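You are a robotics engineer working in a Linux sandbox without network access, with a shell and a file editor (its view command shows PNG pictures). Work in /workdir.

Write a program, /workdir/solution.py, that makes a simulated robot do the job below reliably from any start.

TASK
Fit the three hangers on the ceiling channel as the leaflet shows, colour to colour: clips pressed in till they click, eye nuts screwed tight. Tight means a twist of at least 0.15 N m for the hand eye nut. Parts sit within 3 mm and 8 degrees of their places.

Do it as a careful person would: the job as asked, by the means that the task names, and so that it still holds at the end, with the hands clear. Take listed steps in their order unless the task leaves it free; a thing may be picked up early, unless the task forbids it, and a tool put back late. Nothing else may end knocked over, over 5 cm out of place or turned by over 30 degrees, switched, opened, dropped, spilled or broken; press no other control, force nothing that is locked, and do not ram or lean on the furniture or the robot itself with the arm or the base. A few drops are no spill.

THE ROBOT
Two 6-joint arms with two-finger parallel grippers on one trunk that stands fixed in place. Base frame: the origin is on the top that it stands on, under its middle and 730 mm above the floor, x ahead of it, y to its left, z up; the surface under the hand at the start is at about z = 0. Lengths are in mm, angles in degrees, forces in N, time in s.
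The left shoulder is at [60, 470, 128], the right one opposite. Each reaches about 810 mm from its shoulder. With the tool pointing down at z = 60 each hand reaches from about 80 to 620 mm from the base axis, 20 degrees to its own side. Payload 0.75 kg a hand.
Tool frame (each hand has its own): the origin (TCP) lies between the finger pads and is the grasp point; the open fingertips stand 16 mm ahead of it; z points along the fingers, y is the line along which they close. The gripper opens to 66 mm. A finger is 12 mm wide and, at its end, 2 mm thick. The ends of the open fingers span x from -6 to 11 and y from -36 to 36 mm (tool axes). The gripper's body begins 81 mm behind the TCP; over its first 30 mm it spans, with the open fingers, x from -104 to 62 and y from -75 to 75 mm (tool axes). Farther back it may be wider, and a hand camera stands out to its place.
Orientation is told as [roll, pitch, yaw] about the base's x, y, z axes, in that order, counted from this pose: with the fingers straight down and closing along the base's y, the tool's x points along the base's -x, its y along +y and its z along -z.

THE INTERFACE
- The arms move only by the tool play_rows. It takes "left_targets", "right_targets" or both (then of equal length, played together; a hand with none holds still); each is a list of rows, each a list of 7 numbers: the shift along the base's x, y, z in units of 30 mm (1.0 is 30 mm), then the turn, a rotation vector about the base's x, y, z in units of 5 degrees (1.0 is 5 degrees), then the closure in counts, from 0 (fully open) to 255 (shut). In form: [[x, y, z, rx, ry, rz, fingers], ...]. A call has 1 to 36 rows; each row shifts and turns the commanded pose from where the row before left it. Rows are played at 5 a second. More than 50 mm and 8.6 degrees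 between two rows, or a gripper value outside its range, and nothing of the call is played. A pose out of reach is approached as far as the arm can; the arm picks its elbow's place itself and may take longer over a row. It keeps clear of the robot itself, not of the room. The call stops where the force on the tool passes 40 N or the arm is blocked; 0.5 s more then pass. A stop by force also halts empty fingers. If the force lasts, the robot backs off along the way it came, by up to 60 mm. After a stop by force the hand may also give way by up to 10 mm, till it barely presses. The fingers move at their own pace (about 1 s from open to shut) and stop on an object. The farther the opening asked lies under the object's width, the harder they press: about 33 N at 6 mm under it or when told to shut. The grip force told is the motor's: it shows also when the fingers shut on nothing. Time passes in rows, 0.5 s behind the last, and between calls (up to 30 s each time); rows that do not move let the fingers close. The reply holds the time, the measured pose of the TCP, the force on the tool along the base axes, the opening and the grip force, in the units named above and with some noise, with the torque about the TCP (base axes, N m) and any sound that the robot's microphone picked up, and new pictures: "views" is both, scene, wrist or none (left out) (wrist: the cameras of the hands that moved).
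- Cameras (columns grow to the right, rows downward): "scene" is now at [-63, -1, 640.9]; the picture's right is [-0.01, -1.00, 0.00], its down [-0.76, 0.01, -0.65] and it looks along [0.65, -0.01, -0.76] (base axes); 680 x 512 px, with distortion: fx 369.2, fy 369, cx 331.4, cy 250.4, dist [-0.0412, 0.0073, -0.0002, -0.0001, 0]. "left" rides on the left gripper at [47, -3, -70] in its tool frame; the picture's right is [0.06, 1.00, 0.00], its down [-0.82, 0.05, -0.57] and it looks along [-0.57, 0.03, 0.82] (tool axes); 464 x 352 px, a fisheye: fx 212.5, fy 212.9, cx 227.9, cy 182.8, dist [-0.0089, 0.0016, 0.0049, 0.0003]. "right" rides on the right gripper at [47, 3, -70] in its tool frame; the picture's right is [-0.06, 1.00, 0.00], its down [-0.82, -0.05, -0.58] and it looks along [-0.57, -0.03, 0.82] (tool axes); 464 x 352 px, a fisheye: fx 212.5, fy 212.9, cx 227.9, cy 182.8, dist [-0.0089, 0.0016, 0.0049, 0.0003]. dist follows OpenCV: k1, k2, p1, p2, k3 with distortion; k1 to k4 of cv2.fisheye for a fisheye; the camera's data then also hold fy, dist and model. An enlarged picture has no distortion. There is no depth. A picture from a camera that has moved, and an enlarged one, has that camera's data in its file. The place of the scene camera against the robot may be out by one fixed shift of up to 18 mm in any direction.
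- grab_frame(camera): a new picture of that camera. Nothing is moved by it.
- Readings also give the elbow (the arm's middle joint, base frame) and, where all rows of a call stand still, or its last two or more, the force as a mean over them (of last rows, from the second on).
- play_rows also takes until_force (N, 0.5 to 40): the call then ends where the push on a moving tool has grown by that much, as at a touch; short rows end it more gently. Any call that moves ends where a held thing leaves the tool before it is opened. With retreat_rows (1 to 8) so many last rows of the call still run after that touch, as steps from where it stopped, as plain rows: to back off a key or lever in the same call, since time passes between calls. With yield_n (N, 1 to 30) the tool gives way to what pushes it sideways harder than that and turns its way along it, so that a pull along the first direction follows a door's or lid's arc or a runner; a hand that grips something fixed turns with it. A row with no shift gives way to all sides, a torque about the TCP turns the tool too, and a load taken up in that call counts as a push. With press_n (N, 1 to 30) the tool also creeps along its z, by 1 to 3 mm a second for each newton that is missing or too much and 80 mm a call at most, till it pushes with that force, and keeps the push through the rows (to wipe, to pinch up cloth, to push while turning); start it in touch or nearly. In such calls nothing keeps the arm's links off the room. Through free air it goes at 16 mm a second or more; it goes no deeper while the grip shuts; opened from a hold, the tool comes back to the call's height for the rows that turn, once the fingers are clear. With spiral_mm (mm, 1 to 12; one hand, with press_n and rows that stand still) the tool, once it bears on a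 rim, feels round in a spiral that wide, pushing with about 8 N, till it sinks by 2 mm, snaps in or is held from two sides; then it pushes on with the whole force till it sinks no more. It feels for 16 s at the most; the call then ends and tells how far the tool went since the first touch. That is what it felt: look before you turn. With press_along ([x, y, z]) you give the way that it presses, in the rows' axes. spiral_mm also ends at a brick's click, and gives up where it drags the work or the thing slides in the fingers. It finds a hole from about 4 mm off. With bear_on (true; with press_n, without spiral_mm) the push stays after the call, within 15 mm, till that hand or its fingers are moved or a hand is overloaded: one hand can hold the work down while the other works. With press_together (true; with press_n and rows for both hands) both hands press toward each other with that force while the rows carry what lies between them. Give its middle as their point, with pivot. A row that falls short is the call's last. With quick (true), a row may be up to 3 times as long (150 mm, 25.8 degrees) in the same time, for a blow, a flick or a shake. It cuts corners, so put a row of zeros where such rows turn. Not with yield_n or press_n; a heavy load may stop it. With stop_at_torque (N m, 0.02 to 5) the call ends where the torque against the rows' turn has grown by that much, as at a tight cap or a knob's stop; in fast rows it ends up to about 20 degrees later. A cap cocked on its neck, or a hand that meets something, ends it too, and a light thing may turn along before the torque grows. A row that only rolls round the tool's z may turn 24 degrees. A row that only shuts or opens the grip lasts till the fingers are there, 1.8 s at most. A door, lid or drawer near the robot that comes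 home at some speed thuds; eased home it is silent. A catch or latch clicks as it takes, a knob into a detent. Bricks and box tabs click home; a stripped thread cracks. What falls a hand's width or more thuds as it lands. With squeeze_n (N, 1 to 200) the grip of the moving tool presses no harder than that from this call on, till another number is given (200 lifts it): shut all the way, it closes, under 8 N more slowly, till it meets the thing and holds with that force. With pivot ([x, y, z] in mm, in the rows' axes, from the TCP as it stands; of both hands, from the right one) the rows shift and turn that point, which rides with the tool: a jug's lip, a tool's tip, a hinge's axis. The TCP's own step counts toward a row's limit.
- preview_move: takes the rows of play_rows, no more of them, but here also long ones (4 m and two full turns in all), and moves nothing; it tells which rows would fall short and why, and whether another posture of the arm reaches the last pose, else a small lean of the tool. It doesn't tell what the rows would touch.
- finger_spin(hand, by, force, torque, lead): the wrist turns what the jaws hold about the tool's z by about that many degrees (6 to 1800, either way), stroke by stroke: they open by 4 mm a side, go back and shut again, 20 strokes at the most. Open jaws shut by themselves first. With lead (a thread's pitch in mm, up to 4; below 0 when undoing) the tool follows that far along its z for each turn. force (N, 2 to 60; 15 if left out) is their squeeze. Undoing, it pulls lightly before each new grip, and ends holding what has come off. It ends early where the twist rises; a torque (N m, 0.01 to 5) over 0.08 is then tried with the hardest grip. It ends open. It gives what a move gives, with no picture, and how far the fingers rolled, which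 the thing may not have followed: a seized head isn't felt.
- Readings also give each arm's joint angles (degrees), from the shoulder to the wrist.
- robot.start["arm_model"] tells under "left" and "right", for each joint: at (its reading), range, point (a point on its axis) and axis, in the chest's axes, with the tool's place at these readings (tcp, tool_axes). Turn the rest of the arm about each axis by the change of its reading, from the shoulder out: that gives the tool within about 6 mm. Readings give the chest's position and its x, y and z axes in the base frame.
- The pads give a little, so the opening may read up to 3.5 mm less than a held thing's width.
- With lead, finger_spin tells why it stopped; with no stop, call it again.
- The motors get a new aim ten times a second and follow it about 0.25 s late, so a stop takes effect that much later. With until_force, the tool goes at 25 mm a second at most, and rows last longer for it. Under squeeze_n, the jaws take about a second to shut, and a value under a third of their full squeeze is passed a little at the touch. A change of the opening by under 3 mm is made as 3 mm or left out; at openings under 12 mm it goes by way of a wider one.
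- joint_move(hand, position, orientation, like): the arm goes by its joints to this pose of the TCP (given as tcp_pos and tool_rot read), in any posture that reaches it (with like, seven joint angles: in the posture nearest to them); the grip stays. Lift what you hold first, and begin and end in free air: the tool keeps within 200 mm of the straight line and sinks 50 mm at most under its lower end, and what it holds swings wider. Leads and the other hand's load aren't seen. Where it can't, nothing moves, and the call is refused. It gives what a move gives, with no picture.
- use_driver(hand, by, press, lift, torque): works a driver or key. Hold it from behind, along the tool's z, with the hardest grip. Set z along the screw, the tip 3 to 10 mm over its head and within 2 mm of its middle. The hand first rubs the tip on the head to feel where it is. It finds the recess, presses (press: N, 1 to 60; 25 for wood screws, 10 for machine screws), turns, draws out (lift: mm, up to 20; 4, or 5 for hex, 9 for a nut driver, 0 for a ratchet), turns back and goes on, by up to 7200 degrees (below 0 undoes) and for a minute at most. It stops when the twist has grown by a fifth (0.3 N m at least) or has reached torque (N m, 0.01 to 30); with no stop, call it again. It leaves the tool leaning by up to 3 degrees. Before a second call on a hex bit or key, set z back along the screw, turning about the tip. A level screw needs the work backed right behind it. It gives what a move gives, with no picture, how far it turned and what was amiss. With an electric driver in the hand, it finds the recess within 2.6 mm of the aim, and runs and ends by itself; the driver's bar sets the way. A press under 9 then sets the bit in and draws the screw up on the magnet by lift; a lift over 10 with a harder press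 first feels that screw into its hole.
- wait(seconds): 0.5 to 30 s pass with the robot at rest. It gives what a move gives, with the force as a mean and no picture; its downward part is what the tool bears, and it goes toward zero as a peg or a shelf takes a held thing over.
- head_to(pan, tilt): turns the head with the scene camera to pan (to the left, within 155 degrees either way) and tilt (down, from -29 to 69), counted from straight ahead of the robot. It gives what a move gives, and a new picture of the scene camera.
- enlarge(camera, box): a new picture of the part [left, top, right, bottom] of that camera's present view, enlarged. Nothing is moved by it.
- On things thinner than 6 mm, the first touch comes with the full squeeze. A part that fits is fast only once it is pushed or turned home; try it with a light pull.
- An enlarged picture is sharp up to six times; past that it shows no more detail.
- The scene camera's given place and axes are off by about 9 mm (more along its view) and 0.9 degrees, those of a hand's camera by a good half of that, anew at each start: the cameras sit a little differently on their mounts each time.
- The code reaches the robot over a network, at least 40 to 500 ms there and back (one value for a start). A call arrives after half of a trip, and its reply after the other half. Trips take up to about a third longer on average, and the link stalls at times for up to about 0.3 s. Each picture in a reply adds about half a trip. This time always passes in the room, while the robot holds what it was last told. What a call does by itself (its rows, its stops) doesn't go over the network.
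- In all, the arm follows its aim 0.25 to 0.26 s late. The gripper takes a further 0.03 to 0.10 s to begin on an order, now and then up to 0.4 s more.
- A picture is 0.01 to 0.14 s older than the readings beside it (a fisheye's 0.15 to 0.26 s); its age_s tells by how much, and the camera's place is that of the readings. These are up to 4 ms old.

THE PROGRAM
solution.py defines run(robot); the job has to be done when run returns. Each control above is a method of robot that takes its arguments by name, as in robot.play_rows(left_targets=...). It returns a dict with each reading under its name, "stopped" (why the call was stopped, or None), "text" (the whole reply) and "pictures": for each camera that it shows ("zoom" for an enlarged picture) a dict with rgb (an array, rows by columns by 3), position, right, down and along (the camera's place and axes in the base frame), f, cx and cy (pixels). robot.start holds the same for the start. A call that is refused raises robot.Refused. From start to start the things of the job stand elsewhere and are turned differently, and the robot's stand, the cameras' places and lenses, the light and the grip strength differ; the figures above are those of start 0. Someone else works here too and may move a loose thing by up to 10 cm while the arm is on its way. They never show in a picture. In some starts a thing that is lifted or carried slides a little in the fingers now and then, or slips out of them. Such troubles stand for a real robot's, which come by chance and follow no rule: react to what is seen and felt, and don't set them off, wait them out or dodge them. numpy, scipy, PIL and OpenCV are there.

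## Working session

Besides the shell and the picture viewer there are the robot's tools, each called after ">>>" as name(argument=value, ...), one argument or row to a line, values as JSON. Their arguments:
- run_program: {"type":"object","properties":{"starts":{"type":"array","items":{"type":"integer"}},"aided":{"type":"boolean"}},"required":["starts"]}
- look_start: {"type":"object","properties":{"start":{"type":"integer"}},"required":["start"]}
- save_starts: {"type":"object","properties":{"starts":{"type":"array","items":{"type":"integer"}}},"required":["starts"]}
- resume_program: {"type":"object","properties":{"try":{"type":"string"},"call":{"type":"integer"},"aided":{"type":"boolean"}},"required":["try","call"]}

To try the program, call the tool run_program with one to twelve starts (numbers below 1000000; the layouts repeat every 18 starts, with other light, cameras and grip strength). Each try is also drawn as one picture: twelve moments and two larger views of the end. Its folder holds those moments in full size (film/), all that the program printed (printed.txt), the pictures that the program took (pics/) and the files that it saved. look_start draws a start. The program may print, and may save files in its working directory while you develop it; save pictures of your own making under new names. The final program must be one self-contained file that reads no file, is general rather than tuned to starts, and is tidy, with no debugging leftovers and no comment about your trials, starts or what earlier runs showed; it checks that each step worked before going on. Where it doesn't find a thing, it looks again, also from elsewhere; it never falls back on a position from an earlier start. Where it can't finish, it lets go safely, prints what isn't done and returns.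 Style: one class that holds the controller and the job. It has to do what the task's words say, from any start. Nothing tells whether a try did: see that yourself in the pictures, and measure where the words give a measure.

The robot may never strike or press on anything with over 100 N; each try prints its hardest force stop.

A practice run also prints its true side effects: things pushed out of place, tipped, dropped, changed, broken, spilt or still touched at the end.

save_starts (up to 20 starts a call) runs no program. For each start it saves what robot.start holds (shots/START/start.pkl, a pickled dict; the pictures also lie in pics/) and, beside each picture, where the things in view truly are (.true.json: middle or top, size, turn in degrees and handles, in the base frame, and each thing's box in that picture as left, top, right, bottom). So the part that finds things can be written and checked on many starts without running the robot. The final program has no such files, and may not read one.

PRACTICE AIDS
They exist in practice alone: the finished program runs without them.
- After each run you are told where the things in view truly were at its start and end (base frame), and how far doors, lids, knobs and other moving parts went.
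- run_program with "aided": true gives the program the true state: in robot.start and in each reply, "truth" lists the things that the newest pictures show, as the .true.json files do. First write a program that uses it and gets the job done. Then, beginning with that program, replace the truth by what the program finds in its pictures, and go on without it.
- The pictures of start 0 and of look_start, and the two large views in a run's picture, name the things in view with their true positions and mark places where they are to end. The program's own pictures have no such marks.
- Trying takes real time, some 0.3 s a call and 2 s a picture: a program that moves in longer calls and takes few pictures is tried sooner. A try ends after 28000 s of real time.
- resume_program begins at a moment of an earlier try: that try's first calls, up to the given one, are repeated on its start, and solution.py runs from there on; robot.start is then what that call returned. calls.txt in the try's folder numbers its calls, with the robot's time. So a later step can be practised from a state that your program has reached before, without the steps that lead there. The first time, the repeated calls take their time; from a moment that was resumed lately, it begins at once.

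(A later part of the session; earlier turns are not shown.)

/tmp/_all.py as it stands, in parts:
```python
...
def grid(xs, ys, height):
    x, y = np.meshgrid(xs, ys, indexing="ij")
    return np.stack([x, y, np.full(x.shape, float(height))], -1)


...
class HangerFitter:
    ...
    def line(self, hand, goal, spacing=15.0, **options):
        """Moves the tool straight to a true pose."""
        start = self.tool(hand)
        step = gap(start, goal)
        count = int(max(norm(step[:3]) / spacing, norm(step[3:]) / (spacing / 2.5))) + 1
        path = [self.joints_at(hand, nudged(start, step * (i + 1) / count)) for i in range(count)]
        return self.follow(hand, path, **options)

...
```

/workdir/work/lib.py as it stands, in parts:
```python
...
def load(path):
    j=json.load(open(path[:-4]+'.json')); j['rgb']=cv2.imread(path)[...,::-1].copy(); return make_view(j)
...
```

```bash
cd /workdir; cat src/b_board.py src/c_shapes.py
```

```text
# ---------------------------------------------------------------- the board and its texture

BOARD_HALF, BOARD_TOP = np.array([162.5, 420.0]), 15.0


def woodiness(colours):
    """High on the light, yellow table and low on the brown board."""
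    r, g, b = np.moveaxis(np.log(colours + 4), -1, 0)
    return g + 0.5 * (2 * g - r - b)


def board_outline():
    """Points round the board, in its own frame, and the way out of it at each."""
    t = np.linspace(-0.95, 0.95, 60)
    one, zero = np.ones_like(t), np.zeros_like(t)
    rim = np.vstack([np.c_[one, t, zero], np.c_[-one, t, zero], np.c_[t, one, zero], np.c_[t, -one, zero]])
    outward = np.trunc(rim)
    points = rim * np.r_[BOARD_HALF, 0]
    points[outward[:, 0] >= 0, 2] = BOARD_TOP
    return points, outward


def find_board(views):
    """The rough pose of the board, and how clearly its outline shows."""
    cell = 3.0
    xs, ys = np.arange(0, 750, cell), np.arange(-800, 800, cell)
    colours, seen = mosaic(views, grid(xs, ys, BOARD_TOP))
    slopes = [np.clip(g, -0.03, 0.03) * ~grow(~seen, 4) for g in np.gradient(blur(woodiness(colours), 2))]
    points, outward = board_outline()
    best = (None, -np.inf)
    for yaw in np.arange(-24, 24.1, 1.5):
        for scale in (0.96, 1.0, 1.04):
            at = np.round((points @ turn(EZ, yaw).T)[:, :2] * scale / cell).astype(int)
            low, total = at.min(0), 0
            for slope, weight in zip(slopes, turn(EZ, yaw) @ outward.T):
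                kernel = np.zeros(at.max(0) - low + 1, np.float32)
                kernel[tuple((at - low).T)] = weight / (0.03 * len(at))
                total = total + cv2.matchTemplate(slope.astype(np.float32), kernel, cv2.TM_CCORR)
            i, j = np.unravel_index(total.argmax(), total.shape)
            if total[i, j] > best[1]:
                best = (pose(turn(EZ, yaw), (xs[i - low[0]], ys[j - low[1]], 0)), total[i, j])
    return best


def camera_from_board(views, board):
    """Corrects the pose that the views share by the board's known size; gives the share of its outline that fits."""
    points, outward = board_outline()
    points, along = carry(board, points), np.cross(EZ, outward) @ board[:3, :3].T
    start, step, found = views[0].pose, np.zeros(6), []

    def misfit(trial):
        for each in views:
            each.pose = nudged(start, trial)
        return np.concatenate([((project(v, p) - px) * n).sum(1) for v, p, px, n in found])

    for reach in (36, 18, 8, 4, 3):
        found.clear()
        for view in views:
            use = border_distance(view, project(view, points)) > reach + 4
            if not use.any():
                continue
            px = project(view, points[use])
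            tangent = unit(project(view, points[use] + along[use]) - px)
            normal, offsets = tangent[:, ::-1] * [-1, 1], np.arange(-reach, reach + 0.1, 0.5)
            line = px[:, None] + normal[:, None] * offsets[:, None]
            profile = np.mean([sample(view.smooth, line + k * tangent[:, None]) for k in (-4, -2, 0, 2, 4)], 0)
            shade = profile.sum(-1) if reach < 5 else cv2.blur(woodiness(profile), (2 * (reach // 4) - 1, 1))
            rise = np.gradient(shade, axis=1)
            row, i = np.arange(len(px)), rise[:, 1:-1].argmax(1) + 1
            at = offsets[i] + 0.5 * peak_offset(rise[row, i - 1], rise[row, i], rise[row, i + 1])
            found.append((view, points[use], px + normal * at[:, None], normal))
        step = least_squares(misfit, step, loss="cauchy", f_scale=reach / 6, x_scale=[10, 10, 10, 1, 1, 1]).x
        errors = misfit(step)
    return np.mean(np.abs(errors) < 1.5)


def beyond_board(board, points):
    """How far points lie outside the board's outline; negative over the board."""
    return (np.abs(carry(inverse(board), points)[..., :2]) - BOARD_HALF).max(-1)


def ground(board, points):
    return np.where(beyond_board(board, points) < 0, BOARD_TOP, 0.0)


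def make_map(views, board):
    """The texture of board and table, millimetre by millimetre."""
    points = carry(board, grid(np.arange(-330, 330), np.arange(-560, 640), 0))
    points[..., 2] = ground(board, points)
    colours, seen = mosaic(views, points)
    x, y, _ = np.moveaxis(carry(inverse(board), points), -1, 0)
    outside = beyond_board(board, points)
    flat = (outside < -3) | (outside > 18)
    flat &= ~((np.abs(x + 65) < 42) & (np.abs(y) < 200)) & ~((x > 158) & (np.abs(y) < 270))
    return Record(points=points, valid=seen & flat, grain=grain(colours, seen & flat, 1.2, 6))


def match_texture(chart, view, stride, half, reach):
    """Patches of a hand camera's picture that are found again in the map: their places and pixels."""
    points, valid = chart.points[::stride, ::stride], chart.valid[::stride, ::stride]
    rays = view.pose[:3, 3] - points
    steep = rays[..., 2] > 0.38 * norm(rays)
    if not steep.any():
        return np.zeros((0, 3)), np.zeros((0, 2))
    rows, cols = np.nonzero(steep)
    part = np.s_[max(rows.min() - reach, 0):rows.max() + reach, max(cols.min() - reach, 0):cols.max() + reach]
    points, pixels = points[part], project(view, points[part])
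    valid = valid[part] & steep[part] & (border_distance(view, pixels) > 1) & (norm(pixels - view.centre) < 228)
    valid &= sample(view.hidden, pixels) == 0
    seen = grain(sample(view.smooth if stride > 1 else view.rgb, pixels), valid, 1.2 / stride ** 0.5, 6 / stride)
    known = (blur(chart.grain, 0.65 * stride) if stride > 1 else chart.grain)[::stride, ::stride][part]
    known = cv2.copyMakeBorder(known, reach, reach, reach, reach, cv2.BORDER_CONSTANT)
    whole = cv2.erode(valid.astype(np.uint8), np.ones((2 * half + 1,) * 2, np.uint8), borderValue=0)
    spacing = half if whole.sum() > 150 * half ** 2 else half // 2
    places, found = [], []
    for i, j in np.argwhere(whole[::spacing, ::spacing]) * spacing:
        window = known[i - half:i + half + 2 * reach + 1, j - half:j + half + 2 * reach + 1]
        score = cv2.matchTemplate(window, seen[i - half:i + half + 1, j - half:j + half + 1], cv2.TM_CCOEFF_NORMED)
        p, q = np.unravel_index(score.argmax(), score.shape)
        if score[p, q] > 0.5 and 0 < p < 2 * reach and 0 < q < 2 * reach:
            di = p - reach + peak_offset(*score[p - 1:p + 2, q])
            dj = q - reach + peak_offset(*score[p, q - 1:q + 2])
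            places.append(points[i, j] + di * unit((points[1, 0] - points[0, 0]) * [1, 1, 0]) * stride
                          + dj * unit((points[0, 1] - points[0, 0]) * [1, 1, 0]) * stride)
            found.append(pixels[i, j])
    return np.reshape(places, (-1, 3)), np.reshape(found, (-1, 2))


def locate_camera(chart, view, lost):
    """Corrects a hand camera's pose by the texture; gives the pose's covariance, or None if it isn't found."""
    start = view.pose
    stages = ((2, 14, 32, (24, 10, 4, 2)), (2, 12, 8, (4, 2))) if lost else ()
    for stride, half, reach, scales in stages + ((1, 14, 7, (2, 0.7)), (1, 14, 3, (0.4,))):
        places, pixels = match_texture(chart, view, stride, half, reach)
        if len(places) < 15:
            view.pose = start
            return None
        before, step = view.pose, np.zeros(6)

        def misfit(trial):
            view.pose = nudged(before, trial)
            return np.r_[(project(view, places) - pixels).ravel(), trial / [30, 30, 30, 8, 8, 8]]

        for scale in scales:
            solved = least_squares(misfit, step, loss="cauchy", f_scale=scale, x_scale=[3, 3, 3, 1, 1, 1])
            step = solved.x
        errors = norm(misfit(step)[:-6].reshape(-1, 2))
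    if np.sum(errors < 1) < max(15, 0.55 * len(errors)):
        view.pose = start
        return None
    return np.linalg.inv(solved.jac.T @ solved.jac) * (2 * np.median(errors)) ** 2


# ---------------------------------------------------------------- the arms' true poses

# Spreads of: the shoulder's place, the joints' zeros, their sag per N m, the camera's place and turn on its mount.
ERROR_SPREAD = np.array([20, 20, 2] + [2.0] * 6 + [0.01, 0.03, 0.1, 0.3, 0.3, 0.05] + [4, 4, 6] + [0.6] * 3)
SIGHTING_NOISE = np.diag(np.array([0.25] * 3 + [0.07] * 3) ** 2)


def true_tool(hand, errors, joints, torques=None):
    torques = gravity_torques(hand, joints) if torques is None else torques
    return shifted(forward(hand, joints + errors[3:9] + errors[9:15] * torques), errors[:3])


def true_mount(mount, errors):
    return mount @ nudged(np.eye(4), errors[15:])


def joints_for(hand, errors, tool):
    """The joint readings at which the tool truly has this pose, or None out of reach."""
    joints = backward(hand, shifted(tool, -errors[:3]))
    if joints is None:
        return None
    joints = joints - errors[3:9]
    return joints - errors[9:15] * gravity_torques(hand, joints)


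def fit_errors(hand, mount, sightings, errors):
    """The arm's errors that explain best where its camera was seen to be."""
    def misfit(trial):
        camera = true_mount(mount, trial)
        gaps = [s.weight @ gap(true_tool(hand, trial, s.joints, s.torques) @ camera, s.camera) for s in sightings]
        return np.concatenate(gaps + [trial / ERROR_SPREAD])

    return least_squares(misfit, errors, loss="soft_l1", f_scale=2, x_scale=ERROR_SPREAD, max_nfev=12, ftol=1e-4).x


def finger_mask(view, tool, opening):
    mask = np.zeros(view.size[::-1], np.uint8)
    for side in (-1, 1):
        corners = [(x, side * (opening / 2 + y), z) for z, xs, ys in
                   ((18, (-8, 9), (-2, 4)), (-30, (-14, 16), (-2, 38)), (-60, (-18, 18), (-2, 50))) for x in xs for y in ys]
        pixels = np.clip(project(view, carry(tool, corners)), -5000, 5000)
        cv2.fillConvexPoly(mask, cv2.convexHull(pixels.astype(np.int32)), 255)
    return mask
```

```bash
cd /workdir; cat src/e_robot.py; cat work/lib.py; cat solution.py
```

```text
# ---------------------------------------------------------------- the controller and the job

FULL_OPENING = 66.0
SLACK = np.array([0.35, 0.5, 0.65, 0.65, 0.3, 0.4])  # how far a moving joint trails its command
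PARK = {"left": (270, 540, 280), "right": (270, -540, 280)}


def eased(length, pace):
    """The distances after each row of a move that speeds up to pace and slows down again."""
    count = 1
    while True:
        rows = np.arange(count)
        speeds = np.minimum(pace, np.minimum(0.2 * (rows + 1), 0.04 * (count - rows) ** 1.6))
        if speeds.sum() >= length:
            return np.cumsum(speeds) * length / speeds.sum()
        count += 1


class Setback(Exception):
    """A step did not work out."""


class HangerFitter:
    def __init__(self, robot):
        self.robot, self.reading = robot, robot.start
        self.arms = {}
        for hand in HANDS:
            arm = self.arms[hand] = Record(joints=None, strain=np.zeros(6), tension=np.zeros(6), closure=0, errors=np.zeros(21),
                                           sightings=[], held=None)
            self.take_reading(hand)
            arm.mount = inverse(forward(hand, arm.joints)) @ make_view(robot.start["pictures"][hand]).told
        self.scene = make_view(robot.start["pictures"]["scene"])
        self.board = self.chart = None

    # ------------------------------------------------------------ readings and moves

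    def call(self, name, **arguments):
        reply = getattr(self.robot, name)(**arguments)
        if "right_tcp_pos" in reply:
            self.reading = reply
            for hand in HANDS:
                self.take_reading(hand)
        return reply

    def take_reading(self, hand):
        """Updates the joints, which the tool's pose tells more finely than their own readings."""
        arm, reading = self.arms[hand], self.reading
        rotation = Rotation.from_euler("xyz", reading[hand + "_tool_rot"], degrees=True).as_matrix() @ DOWN
        coarse = np.delete(reading[hand + "_joint angles"], 2) * ([-1, 1, 1, -1, 1, -1] if hand == "left" else 1)
        fine = backward(hand, pose(rotation, reading[hand + "_tcp_pos"]))
        joints = fine if fine is not None and np.abs(fine - coarse).max() < 1.5 else coarse
        if arm.joints is not None:
            arm.strain = arm.strain - (joints - arm.joints)
        arm.joints = joints

    def tool(self, hand):
        return true_tool(hand, self.arms[hand].errors, self.arms[hand].joints)

    def opening(self, hand):
        return self.reading[hand + "_grip_width"]

    def send(self, hand, commands, **options):
        """Plays commanded joint angles as rows, and gives the last reply."""
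        arm = self.arms[hand]
        for first in range(0, len(commands), 36):
            part = commands[first:first + 36]
            poses = [forward(hand, q) for q in [arm.joints + arm.strain] + list(part)]
            rows = [(gap(a, b) / [30, 30, 30, 5, 5, 5]).tolist() + [arm.closure] for a, b in zip(poses, poses[1:])]
            arm.strain = part[-1] - arm.joints
            reply = self.call("play_rows", **{hand + "_targets": rows}, **options)
            if reply["stopped"]:
                break
        return reply

    def follow(self, hand, path, pace=0.8, rest=1, **options):
        """Eases through joint angles, leading each joint by its slack in the way that it goes."""
        arm = self.arms[hand]
        path, droop = np.vstack([arm.joints, path]), arm.strain - arm.tension
        dense, leads = [path[0]], [arm.tension]
        for a, b in zip(path, path[1:]):
            count = int(np.abs(b - a).max() / 4) + 1
            dense += [a + (b - a) * (i + 1) / count for i in range(count)]
            share = np.clip((b - a) / 0.06, -1, 1)
            leads += [SLACK * share + leads[-1] * (1 - np.abs(share)) * 0.5] * count
        poses = [forward(hand, q) for q in dense]
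        steps = np.array([gap(a, b) for a, b in zip(poses, poses[1:])])
        sizes = np.max([norm(steps[:, :3]) / 40, norm(steps[:, 3:]) / 6.5, np.abs(np.diff(dense, axis=0)).max(1) / 12], 0)
        lengths = np.r_[0, np.cumsum(sizes + 1e-6)]
        times = eased(lengths[-1], pace)
        wanted = np.array([np.interp(times, lengths, column) for column in np.transpose(dense)]).T
        commands = wanted + droop + np.array(leads)[np.searchsorted(lengths, times - 1e-9)]
        reply = self.send(hand, np.vstack([commands] + [commands[-1]] * rest), **options)
        moved = (np.abs(arm.joints - path[0]) > 0.12) & (np.abs(path[-1] - path[-2]) > 0.06)
        arm.tension = np.where(moved, leads[-1], np.clip(arm.strain - droop, -SLACK, SLACK))
        return reply

    def settle(self, hand, goal, within=0.4, tries=5):
        """Corrects the tool's pose till it is at the goal."""
        for _ in range(tries):
            error = gap(self.tool(hand), goal)
            if norm(error[:3]) < within and norm(error[3:]) < within:
                break
            self.follow(hand, [self.joints_at(hand, goal)], pace=0.15, rest=0)

    def joints_at(self, hand, tool):
        joints = joints_for(hand, self.arms[hand].errors, tool)
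        if joints is None:
            raise Setback("a place is out of reach")
        return joints

    def line(self, hand, goal, spacing=15.0, **options):
        """Moves the tool straight to a true pose."""
        start = self.tool(hand)
        step = gap(start, goal)
        count = int(max(norm(step[:3]) / spacing, norm(step[3:]) / (spacing / 2.5))) + 1
        path = [self.joints_at(hand, nudged(start, step * (i + 1) / count)) for i in range(count)]
        return self.follow(hand, path, **options)

    def grip(self, hand, opening, **options):
        arm = self.arms[hand]
        arm.closure = int(round(255 * (1 - np.clip(opening / FULL_OPENING, 0, 1))))
        return self.send(hand, [arm.joints + arm.strain] * 2, **options)

    # ------------------------------------------------------------ looking

    def enlarge(self, camera, box):
        return make_view(self.call("enlarge", camera=camera, box=[int(x) for x in box])["pictures"]["zoom"])

    def scene_tiles(self, region, zoom):
        """Enlarged pictures of the scene camera that together show the points of a region."""
        pixels = np.clip(project(self.scene, region), 0, self.scene.size)
        size, low, high = self.scene.size / zoom, pixels.min(0), pixels.max(0)
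        counts = np.maximum(np.ceil((high - low - size) / (0.88 * size)), 0).astype(int) + 1
        corners = [np.linspace(a, b - s, n) if n > 1 else [(a + b - s) / 2]
                   for a, b, s, n in zip(low, high, size, counts)]
        views = []
        for corner in grid(*corners, 0).reshape(-1, 3)[:, :2]:
            corner = np.clip(corner, 0, self.scene.size - size)
            if (np.abs(pixels - corner - size / 2) <= size / 2).all(1).any():
                views.append(self.enlarge("scene", np.r_[corner, corner + size]))
                views[-1].pose = self.scene.pose
        return views

    def survey(self):
        """Finds the board, corrects the scene camera by it and maps the texture on and round it."""
        for pan, tilt in ((-8, 56), (10, 50), (-28, 50), (-8, 66)):
            self.scene = make_view(self.call("head_to", pan=pan, tilt=tilt)["pictures"]["scene"])
            board, clearness = find_board([self.scene])
            if clearness < 0.3:
                continue
            region = carry(board, grid(np.linspace(-250, 215, 9), np.linspace(-500, 520, 15), 0)).reshape(-1, 3)
            views = self.scene_tiles(region, 1000 / self.scene.focal[0])
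            if camera_from_board(views, board) > 0.6:
                self.scene.pose, self.board, self.chart = views[0].pose, board, make_map(views, board)
                return views
        raise Setback("the board with the channel is not to be seen")

    def camera(self, hand):
        arm = self.arms[hand]
        return self.tool(hand) @ true_mount(arm.mount, arm.errors)

    def hand_view(self, hand, box=None):
        if box is None:
            view = make_view(self.call("grab_frame", camera=hand)["pictures"][hand])
        else:
            view = self.enlarge(hand, box)
        view.pose = self.camera(hand)
        view.hidden = finger_mask(view, self.tool(hand), self.opening(hand))
        return view

    def sight(self, hand):
        """Finds the hand camera's true pose from the texture, and learns the arm's errors from it."""
        arm, view = self.arms[hand], self.hand_view(hand)
        expected = view.pose
        spread = locate_camera(self.chart, view, lost=len(arm.sightings) < 4)
        if spread is not None:
            weight = np.linalg.cholesky(np.linalg.inv(spread + SIGHTING_NOISE)).T
            arm.sightings.append(Record(joints=arm.joints, torques=gravity_torques(hand, arm.joints),
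                                        camera=view.pose, weight=weight))
            arm.errors = fit_errors(hand, arm.mount, arm.sightings, arm.errors)
            self.log("sight", hand, gap(expected, view.pose), gap(self.camera(hand), view.pose))
        view.pose = self.camera(hand)
        return spread is not None

    def log(self, *a):
        print("%6.1f" % self.reading["t"], *a)
import glob, pickle, json, time
_src=''.join(open(f).read() for f in sorted(glob.glob('/workdir/src/*.py')))
open('/tmp/_all.py','w').write(_src)
exec(compile(_src,'/tmp/_all.py','exec'))
np.set_printoptions(precision=2,suppress=True,linewidth=220)
def load(path):
    j=json.load(open(path[:-4]+'.json')); j['rgb']=cv2.imread(path)[...,::-1].copy(); return make_view(j)
def pack(v): return dict(vars(v),smooth=None)
def unpack(d):
    v=Record(**d); v.smooth=cv2.GaussianBlur(v.rgb.astype(np.float32),(0,0),0.9); return v
import sys; sys.path.insert(0,'/workdir/work')
from lib import *
def run(robot):
    s=HangerFitter(robot); h='right'; a=s.arms[h]; L=[]
    rng=np.random.default_rng(0)
    for P,yaw in (([278,-200,150],0),([278,10,150],90)):
        q=s.joints_at(h,pointing_down(P,yaw)); s.follow(h,[q]); c0=a.joints+a.strain
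        def step(kind,cs):
            before=(a.joints+a.strain,a.joints); s.send(h,np.array(cs)); L.append((kind,P[1],before[0]-c0,before[1]-c0,a.joints+a.strain-c0,a.joints-c0))
        for n in (1,6):
            for i in range(45):
                c=a.joints+a.strain; t=c0+rng.uniform(-1.2,1.2,6) if i%2 else c+rng.uniform(-.5,.5,6)
                step(n,[c+(t-c)*(k+1)/n for k in range(n)])
                if i%9==8: step(0,[t])
        for i in range(24):
            t=c0+rng.uniform(-.6,.6,6); A=np.array([.8,1,1.3,.6,.6,.8])
            step(-1 if i<12 else -2,[t+A*k for k in ((1,-.85,.7,-.55,.4,-.25,0) if i<12 else (1,1,-.8,-.8,.6,.6,-.4,-.4,0))])
    pickle.dump(L,open('fric.pkl','wb'))
```

View /workdir/work/b.png

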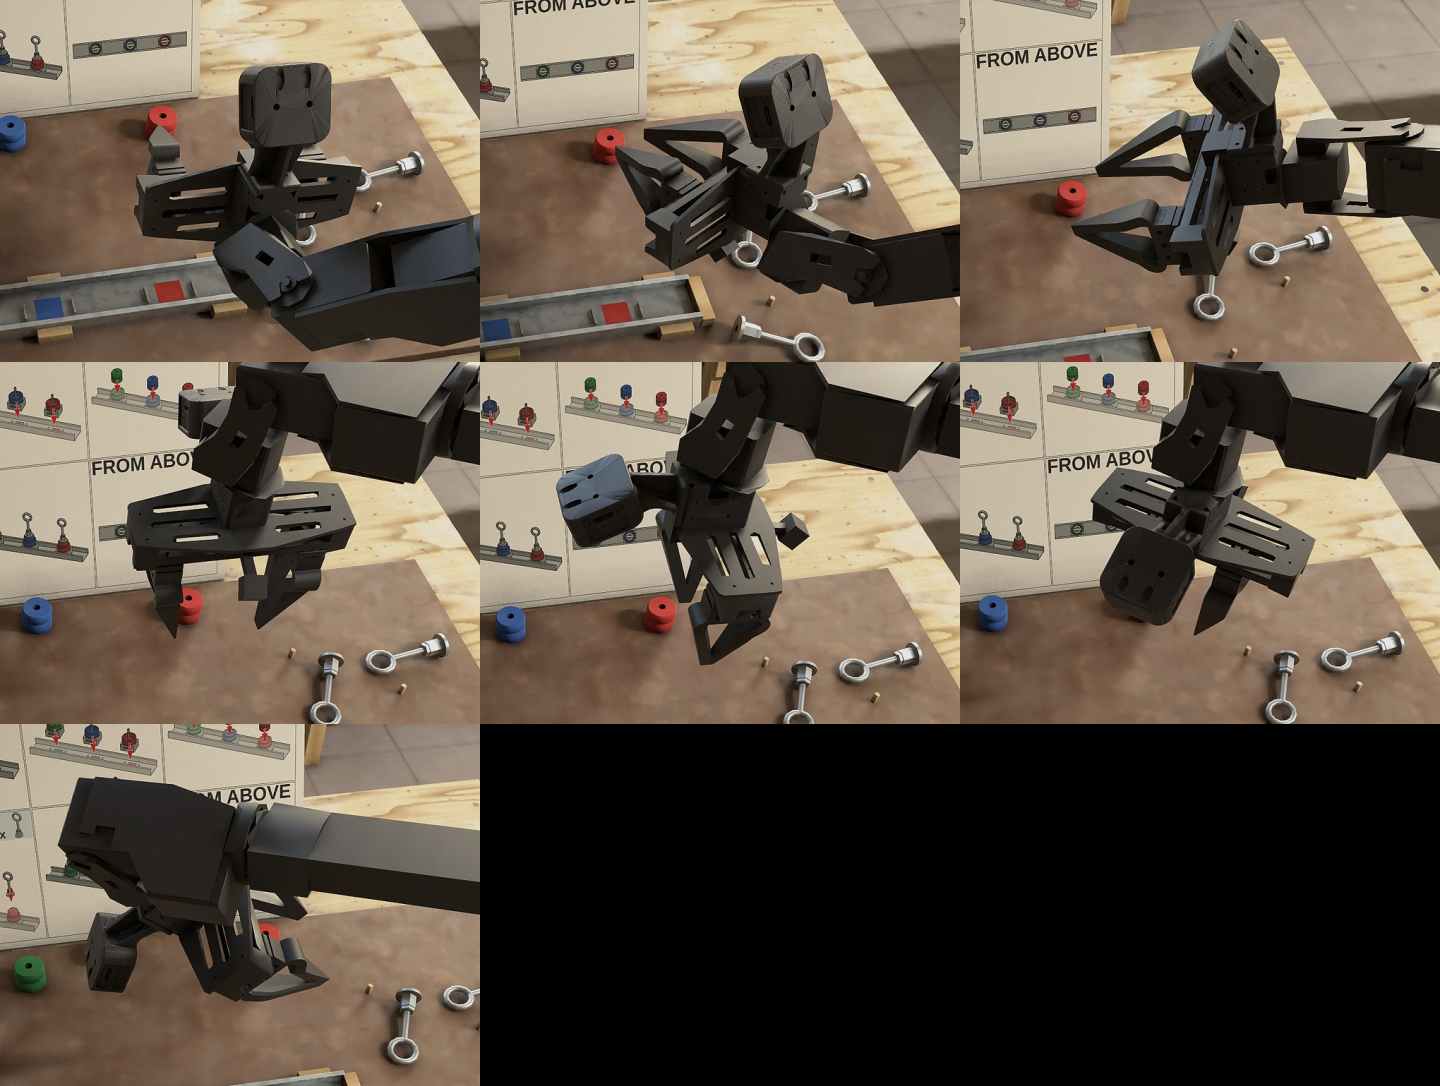

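```bash
cd /workdir; cat > work/t_fr2.py <<'E'
import pickle, numpy as np
np.set_printoptions(precision=2,suppress=True,linewidth=220)
import matplotlib; matplotlib.use('Agg'); import matplotlib.pyplot as plt
fig,ax=plt.subplots(4,6,figsize=(22,14))
for r,(st,y) in enumerate(((0,-200),(0,10),(11,-200),(11,10))):
    L=[l for l in pickle.load(open(f'runs/008_start{st}/fric.pkl','rb')) if l[1]==y]
    for j in range(6):
        for k,c in ((1,'r'),(6,'b'),(0,'k'),(-1,'g'),(-2,'m')):
            M=[l for l in L if l[0]==k]
            ax[r,j].plot([l[4][j]-l[3][j] for l in M],[l[4][j]-l[5][j] for l in M],c+'.')
        ax[r,j].grid()
plt.tight_layout(); plt.savefig('work/a.png',dpi=70)
E
python work/t_fr2.py
```

```text
Traceback (most recent call last):
  File "/workdir/work/t_fr2.py", line 3, in <module>
    import matplotlib; matplotlib.use('Agg'); import matplotlib.pyplot as plt
    ^^^^^^^^^^^^^^^^^
ModuleNotFoundError: No module named 'matplotlib'
```

```bash
cd /workdir; cat > work/plot.py <<'E'
import cv2, numpy as np
COL=dict(r=(0,0,255),b=(255,0,0),k=(0,0,0),g=(0,160,0),m=(200,0,200),c=(200,200,0),y=(0,180,220))
def plot(series,xl=None,yl=None,size=(300,260),title='',step=None):
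    W,H=size; im=np.full((H,W,3),255,np.uint8)
    X=np.concatenate([np.asarray(s[0],float) for s in series]); Y=np.concatenate([np.asarray(s[1],float) for s in series])
    xl=xl or (X.min()-1e-6,X.max()+1e-6); yl=yl or (Y.min()-1e-6,Y.max()+1e-6)
    f=lambda x,y:(int(30+(x-xl[0])/(xl[1]-xl[0])*(W-35)),int(H-18-(y-yl[0])/(yl[1]-yl[0])*(H-24)))
    def ticks(l):
        s=10**np.floor(np.log10((l[1]-l[0])/3)); 
        for k in (1,2,5,10):
            if (l[1]-l[0])/(s*k)<8: s*=k; break
        return np.arange(np.ceil(l[0]/s)*s,l[1],s)
    for x in ticks(xl):
        cv2.line(im,f(x,yl[0]),f(x,yl[1]),(120,120,120) if abs(x)<1e-9 else (220,220,220)); cv2.putText(im,'%g'%round(x,4),(f(x,0)[0]-8,H-4),0,0.32,(0,0,0))
    for y in ticks(yl):
        cv2.line(im,f(xl[0],y),f(xl[1],y),(120,120,120) if abs(y)<1e-9 else (220,220,220)); cv2.putText(im,'%g'%round(y,4),(1,f(0,y)[1]+3),0,0.32,(0,0,0))
    for xs,ys,c in series:
        p=[f(x,y) for x,y in zip(xs,ys)]
        for q in p: cv2.circle(im,q,2 if '-' not in c else 1,COL[c[0]],-1)
        if '-' in c:
            for a,b in zip(p,p[1:]): cv2.line(im,a,b,COL[c[0]])
    cv2.putText(im,title,(36,14),0,0.4,(0,0,0))
    return im
def save(ims,cols,out):
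    while len(ims)%cols: ims.append(np.full_like(ims[0],255))
    cv2.imwrite(out,np.vstack([np.hstack(ims[i:i+cols]) for i in range(0,len(ims),cols)]))
E
cat > work/t_fr2.py <<'E'
import pickle, numpy as np, sys
sys.path.insert(0,'work'); from plot import *
ims=[]
for r,(st,y) in enumerate(((0,-200),(0,10),(11,-200),(11,10))):
    L=[l for l in pickle.load(open(f'runs/008_start{st}/fric.pkl','rb')) if l[1]==y]
    for j in range(6):
        S=[]
        for k,c in ((1,'r'),(6,'b'),(0,'k'),(-1,'g'),(-2,'m')):
            M=[l for l in L if l[0]==k]
            S.append(([l[4][j]-l[3][j] for l in M],[l[4][j]-l[5][j] for l in M],c))
        ims.append(plot(S,(-2.5,2.5),(-1.2,1.2),size=(280,260),title=f'{st} {y} J{j+1}'))
save(ims,6,'work/a.png')
E
python work/t_fr2.py
```

```text
(no output)
```

View /workdir/work/a.png

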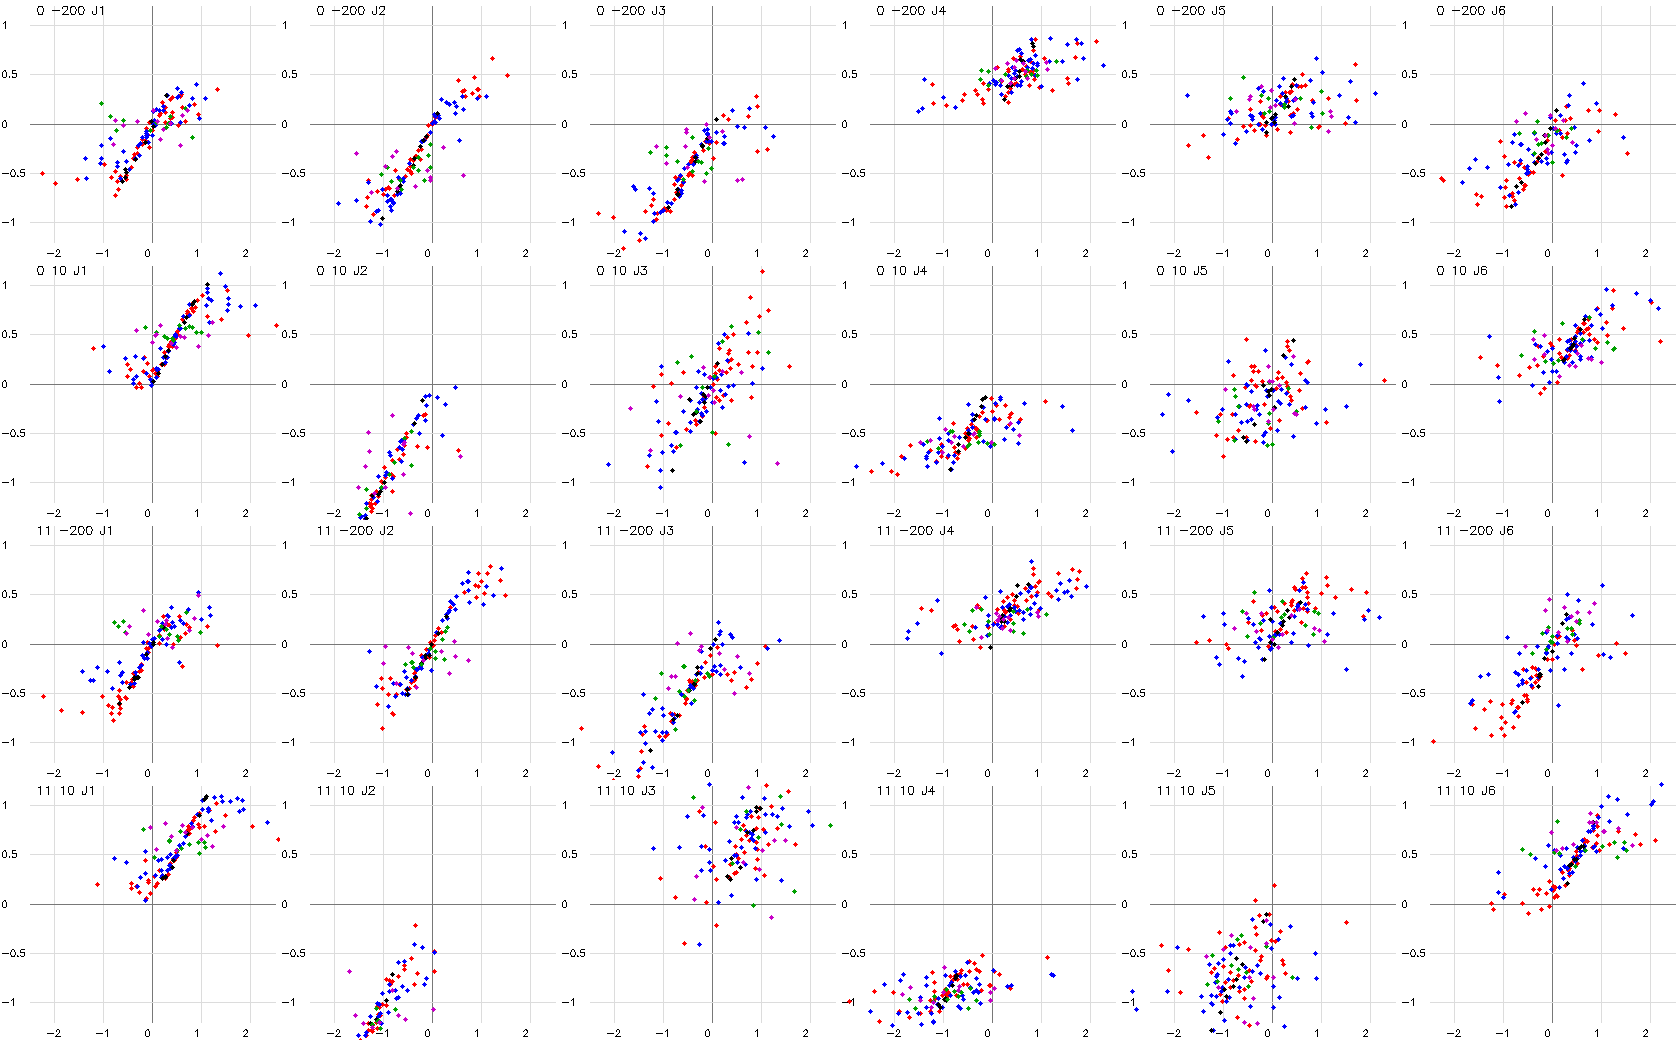

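```bash
cd /workdir; cat > work/t_fr3.py <<'E'
import pickle, numpy as np, sys
np.set_printoptions(precision=2,suppress=True,linewidth=220)
sys.path.insert(0,'work'); from plot import *
ims=[]
for r,(st,y) in enumerate(((0,-200),(0,10),(11,10))):
    L=[l for l in pickle.load(open(f'runs/008_start{st}/fric.pkl','rb')) if l[1]==y]
    for kinds in ((1,),(6,),(-1,-2)):
        M=[l for l in L if l[0] in kinds]
        X=np.array([np.r_[l[4]-l[3],1] for l in M]); Y=np.array([l[4]-l[5] for l in M])
        B=np.linalg.lstsq(X,Y,rcond=None)[0]
        print(st,y,kinds,'std',Y.std(0),'res',(Y-X@B).std(0)); 
        if kinds==(6,): print(B.T)
    for j in (1,2,4):
        n=np.arange(len(L))
        ims.append(plot([(n[50:],[l[4][j] for l in L[50:]],'r-'),(n[50:],[l[5][j] for l in L[50:]],'b-')],size=(560,300),title=f'{st} {y} J{j+1}'))
save(ims,3,'work/a.png')
E
python work/t_fr3.py
```

```text
0 -200 (1,) std [0.31 0.42 0.38 0.17 0.2  0.29] res [0.14 0.1  0.16 0.12 0.15 0.18]
0 -200 (6,) std [0.26 0.44 0.35 0.18 0.18 0.26] res [0.13 0.15 0.16 0.12 0.16 0.19]
[[ 0.38  0.02  0.03 -0.01  0.01  0.04 -0.  ]
 [-0.04  0.61 -0.03 -0.07 -0.04  0.03 -0.09]
 [ 0.05  0.01  0.45  0.03 -0.03  0.   -0.25]
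 [ 0.02  0.03 -0.02  0.17 -0.05  0.01  0.46]
 [-0.08 -0.01  0.01 -0.01  0.09  0.03  0.17]
 [-0.03 -0.08  0.07 -0.06  0.05  0.26 -0.18]]
0 -200 (-1, -2) std [0.11 0.14 0.18 0.07 0.13 0.13] res [0.1  0.11 0.14 0.06 0.1  0.11]
0 10 (1,) std [0.28 0.53 0.4  0.2  0.29 0.22] res [0.18 0.18 0.26 0.1  0.26 0.15]
0 10 (6,) std [0.32 0.54 0.36 0.2  0.24 0.25] res [0.17 0.13 0.26 0.14 0.22 0.14]
[[ 0.39  0.02  0.02 -0.06  0.01 -0.01  0.27]
 [ 0.04  0.76  0.   -0.01 -0.02  0.04 -0.27]
 [ 0.01 -0.13  0.31  0.02 -0.    0.11 -0.29]
 [-0.08  0.02  0.03  0.17 -0.04 -0.   -0.38]
 [-0.03  0.09  0.04 -0.01  0.06 -0.1  -0.05]
 [-0.01 -0.02 -0.02 -0.07  0.02  0.28  0.25]]
0 10 (-1, -2) std [0.07 0.33 0.39 0.07 0.23 0.14] res [0.05 0.26 0.34 0.04 0.19 0.14]
11 10 (1,) std [0.28 0.62 0.43 0.16 0.3  0.27] res [0.16 0.15 0.25 0.11 0.26 0.13]
11 10 (6,) std [0.3  0.53 0.32 0.18 0.27 0.27] res [0.15 0.14 0.28 0.15 0.25 0.15]
[[ 0.39  0.04  0.05 -0.05  0.01 -0.    0.36]
 [-0.01  0.75  0.06 -0.03 -0.01  0.04 -0.43]
 [ 0.07 -0.03  0.16  0.03 -0.07 -0.02  0.46]
 [-0.04 -0.03 -0.02  0.13 -0.02  0.   -0.84]
 [-0.03  0.06  0.08  0.05  0.11 -0.   -0.58]
 [-0.01 -0.03  0.01 -0.02 -0.02  0.33  0.32]]
11 10 (-1, -2) std [0.1  0.28 0.46 0.09 0.3  0.14] res [0.09 0.21 0.43 0.07 0.27 0.12]
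```

View /workdir/work/a.png

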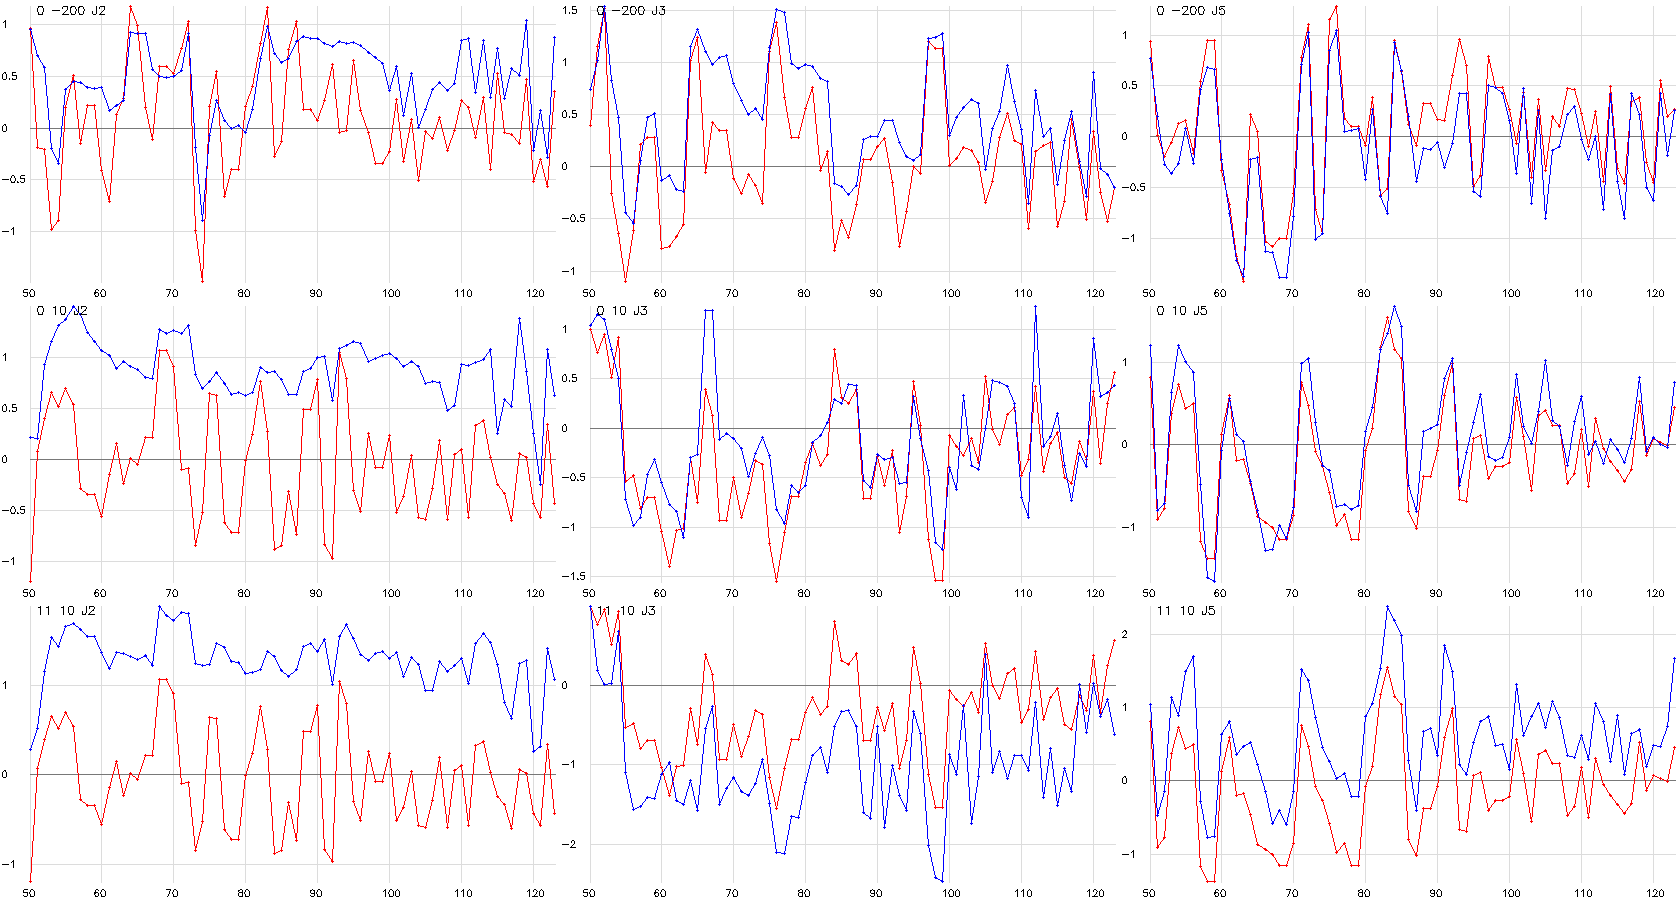

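```bash
cd /workdir; cat > work/t_fr4.py <<'E'
import sys; sys.path.insert(0,'work'); from lib import *
D={}
for st in (0,11):
  for y,yaw in ((-200,0),(10,90)):
    L=[l for l in pickle.load(open(f'runs/008_start{st}/fric.pkl','rb')) if l[1]==y]
    M=L[5:]
    X=np.array([np.r_[l[4]-l[3],1] for l in M]); Y=np.array([l[4]-l[5] for l in M])
    B=np.linalg.lstsq(X,Y,rcond=None)[0]; R=Y-X@B; D[st,y]=R
    print(st,y); print(np.corrcoef(R.T)); print('auto',[round(np.corrcoef(R[1:,j],R[:-1,j])[0,1],2) for j in range(6)])
for y in (-200,10): print('between starts',[round(np.corrcoef(D[0,y][:,j],D[11,y][:,j])[0,1],2) for j in range(6)])
L=[l for l in pickle.load(open(f'runs/008_start0/fric.pkl','rb')) if l[1]==10]
for l in L[50:80]: print(l[0],l[4]-l[2],l[5]-l[3],l[4]-l[5])
E
python work/t_fr4.py; sed -n 1,12p runs/008_start0/calls.txt | cut -c1-400
```

```text
0 -200
[[ 1.   -0.15  0.1  -0.21  0.    0.43]
 [-0.15  1.   -0.45 -0.05  0.2  -0.14]
 [ 0.1  -0.45  1.    0.02 -0.25  0.01]
 [-0.21 -0.05  0.02  1.    0.01 -0.25]
 [ 0.    0.2  -0.25  0.01  1.    0.17]
 [ 0.43 -0.14  0.01 -0.25  0.17  1.  ]]
auto [np.float64(0.14), np.float64(-0.19), np.float64(-0.08), np.float64(-0.13), np.float64(0.12), np.float64(0.06)]
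0 10
[[ 1.   -0.04  0.12 -0.27 -0.18  0.21]
 [-0.04  1.   -0.34 -0.02  0.18  0.12]
 [ 0.12 -0.34  1.   -0.05 -0.63  0.03]
 [-0.27 -0.02 -0.05  1.    0.09 -0.16]
 [-0.18  0.18 -0.63  0.09  1.   -0.07]
 [ 0.21  0.12  0.03 -0.16 -0.07  1.  ]]
auto [np.float64(0.07), np.float64(-0.16), np.float64(0.06), np.float64(0.14), np.float64(0.11), np.float64(0.01)]
11 -200
[[ 1.   -0.13  0.24 -0.3  -0.3   0.47]
 [-0.13  1.   -0.37  0.1   0.15  0.05]
 [ 0.24 -0.37  1.   -0.21 -0.35  0.2 ]
 [-0.3   0.1  -0.21  1.   -0.02 -0.32]
 [-0.3   0.15 -0.35 -0.02  1.   -0.27]
 [ 0.47  0.05  0.2  -0.32 -0.27  1.  ]]
auto [np.float64(0.25), np.float64(-0.02), np.float64(0.07), np.float64(0.26), np.float64(0.29), np.float64(0.2)]
11 10
[[ 1.    0.04 -0.01 -0.15 -0.05  0.34]
 [ 0.04  1.   -0.28 -0.17  0.27  0.18]
 [-0.01 -0.28  1.   -0.05 -0.77 -0.14]
 [-0.15 -0.17 -0.05  1.   -0.01 -0.31]
 [-0.05  0.27 -0.77 -0.01  1.    0.03]
 [ 0.34  0.18 -0.14 -0.31  0.03  1.  ]]
auto [np.float64(0.1), np.float64(-0.09), np.float64(-0.06), np.float64(-0.03), np.float64(0.11), np.float64(0.13)]
between starts [np.float64(0.74), np.float64(0.69), np.float64(0.55), np.float64(0.16), np.float64(0.16), np.float64(0.51)]
between starts [np.float64(0.77), np.float64(0.62), np.float64(0.26), np.float64(0.3), np.float64(0.21), np.float64(0.27)]
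6 [-0.01  0.17 -0.13 -0.45  0.46  0.02] [ 0.   -0.08 -0.28 -0.34  1.3   0.1 ] [ 0.33 -1.41 -0.04 -0.79 -0.4   0.38]
6 [ 1.47  1.27 -0.23  1.33 -1.72  0.41] [ 1.02 -0.02  0.12  0.92 -2.    0.53] [ 0.79 -0.13 -0.38 -0.39 -0.11  0.26]
6 [-0.33  0.32  0.18  0.44  0.13 -0.27] [ 0.04  0.72 -0.05  0.41  0.08 -0.14] [ 0.42 -0.52 -0.15 -0.36 -0.06  0.13]
6 [-0.12  0.25 -0.44 -0.97  1.15  0.98] [ 0.04  0.23 -0.31 -0.6   1.34  0.15] [ 0.27 -0.5  -0.28 -0.74 -0.26  0.96]
6 [ 0.18 -0.13  0.41  0.33  0.36 -0.39] [-0.03  0.16 -0.29  0.02  0.57  0.29] [ 0.49 -0.79  0.41 -0.44 -0.47  0.28]
6 [-0.82  0.18 -1.46 -0.97 -0.29  0.07] [-0.41  0.05 -1.23 -0.8  -0.19 -0.1 ] [ 0.08 -0.67  0.18 -0.61 -0.57  0.44]
6 [ 0.14 -0.16  0.06 -0.48  0.06  0.36] [-0.05  0.14 -0.26 -0.54 -0.13  0.2 ] [ 0.27 -0.96  0.5  -0.55 -0.38  0.6 ]
6 [-0.65 -0.82 -0.32  1.21 -1.67 -0.29] [-0.38 -0.09  0.09  0.86 -1.37 -0.04] [ 0.   -1.69  0.09 -0.2  -0.68  0.35]
6 [-0.   -0.06  0.1   0.35 -0.21 -0.23] [-0.02 -0.17  0.44  0.29 -1.12 -0.12] [ 0.02 -1.59 -0.24 -0.14  0.23  0.23]
0 [0. 0. 0. 0. 0. 0.] [-0.   -0.09  0.15  0.   -0.05 -0.01] [ 0.02 -1.5  -0.39 -0.14  0.29  0.24]
6 [-0.06 -0.22 -0.34 -1.16  1.5  -1.31] [-0.08 -0.09 -0.23 -0.6   1.6  -0.9 ] [ 0.04 -1.62 -0.49 -0.7   0.19 -0.18]
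6 [-0.43  0.42 -0.35 -0.41  0.47  0.17] [-0.43 -0.05 -0.22 -0.4   0.63 -0.26] [ 0.05 -1.16 -0.62 -0.7   0.04  0.25]
6 [ 2.05  0.3   0.36  2.33 -0.79  0.33] [ 1.3  -0.13 -0.07  2.1  -0.44  0.33] [ 0.8  -0.73 -0.19 -0.48 -0.31  0.25]
6 [-0.36 -0.39  0.02  0.07  0.02  0.11] [ 0.03  0.07 -0.26 -0.09 -0.08  0.02] [ 0.4  -1.19  0.1  -0.32 -0.22  0.34]
6 [ 0.73  0.25  0.72 -1.47 -0.29  0.29] [ 0.26 -0.05  0.81 -1.03 -0.49  0.19] [ 0.87 -0.9   0.   -0.76 -0.01  0.44]
6 [ 0.3  -0.06 -0.46 -0.31 -0.41 -0.17] [ 0.54 -0.03  0.03 -0.72 -0.34 -0.  ] [ 0.63 -0.93 -0.48 -0.35 -0.08  0.28]
6 [-0.76  0.27  1.14  0.79 -0.06 -0.47] [-0.24 -0.08  1.45  0.9  -0.48 -0.3 ] [ 0.11 -0.58 -0.8  -0.47  0.34  0.12]
6 [ 0.01 -0.   -0.26  0.33 -0.07  0.35] [-0.03 -0.01 -0.    0.22  0.01 -0.02] [ 0.15 -0.58 -1.05 -0.37  0.27  0.48]
6 [-1.02  0.85 -1.06  0.43 -0.15 -0.49] [-0.99  0.47 -1.29  0.26  0.29 -0.37] [ 0.12 -0.21 -0.82 -0.2  -0.17  0.36]
0 [0. 0. 0. 0. 0. 0.] [ 0.01 -0.03  0.06 -0.05 -0.16  0.01] [ 0.11 -0.17 -0.88 -0.15 -0.02  0.36]
6 [ 0.37 -0.15  0.43  0.43  0.3  -0.1 ] [-0.01  0.03 -0.05  0.72  0.38  0.03] [ 0.49 -0.35 -0.39 -0.44 -0.1   0.22]
6 [ 1.05 -1.01 -0.4  -0.23  1.61 -0.14] [ 0.79 -0.03 -0.1  -0.13  1.74 -0.05] [ 0.75 -1.34 -0.69 -0.54 -0.23  0.13]
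6 [ 0.37  0.02  0.24 -0.23 -0.28  0.35] [ 0.15  0.08 -0.28 -0.04  0.06  0.04] [ 0.97 -1.4  -0.17 -0.73 -0.57  0.43]
6 [-0.99 -0.76  0.33  0.25 -0.55  0.13] [-0.   -0.48  0.23 -0.27 -0.78  0.15] [-0.01 -1.68 -0.07 -0.21 -0.34  0.42]
6 [-0.16  0.32 -0.05  0.45 -0.19  0.26] [-0.43 -0.14  0.16  0.8  -0.52 -0.01] [ 0.26 -1.22 -0.28 -0.57 -0.01  0.68]
6 [-0.6   1.16 -0.79 -2.2  -0.31  1.02] [-0.62  0.06 -0.19 -1.92 -0.06  0.78] [ 0.28 -0.11 -0.88 -0.84 -0.26  0.92]
6 [-0.18 -0.02 -0.39  0.07 -0.4  -0.36] [-0.03  0.09 -0.55 -0.24 -0.44  0.06] [ 0.13 -0.22 -0.73 -0.53 -0.23  0.51]
6 [ 1.41 -1.24  0.5   1.07  0.13 -1.6 ] [ 0.68 -0.11 -0.13  1.13  0.03 -1.16] [ 0.87 -1.35 -0.1  -0.6  -0.13  0.07]
6 [ 0.33 -0.1   0.37  0.24 -0.3  -0.42] [ 0.35 -0.11  0.38  0.14 -0.07 -0.75] [ 0.85 -1.35 -0.11 -0.5  -0.36  0.4 ]
0 [0. 0. 0. 0. 0. 0.] [ 0.01  0.02 -0.07 -0.    0.05  0.02] [ 0.84 -1.37 -0.04 -0.5  -0.41  0.39]
1 3.4 s play_rows
2 4.3 s play_rows
3 5.1 s play_rows
4 6.0 s play_rows
5 6.8 s play_rows
6 7.7 s play_rows
7 8.5 s play_rows
8 9.4 s play_rows
9 10.2 s play_rows
10 11.1 s play_rows
11 11.9 s play_rows
12 12.8 s play_rows
```

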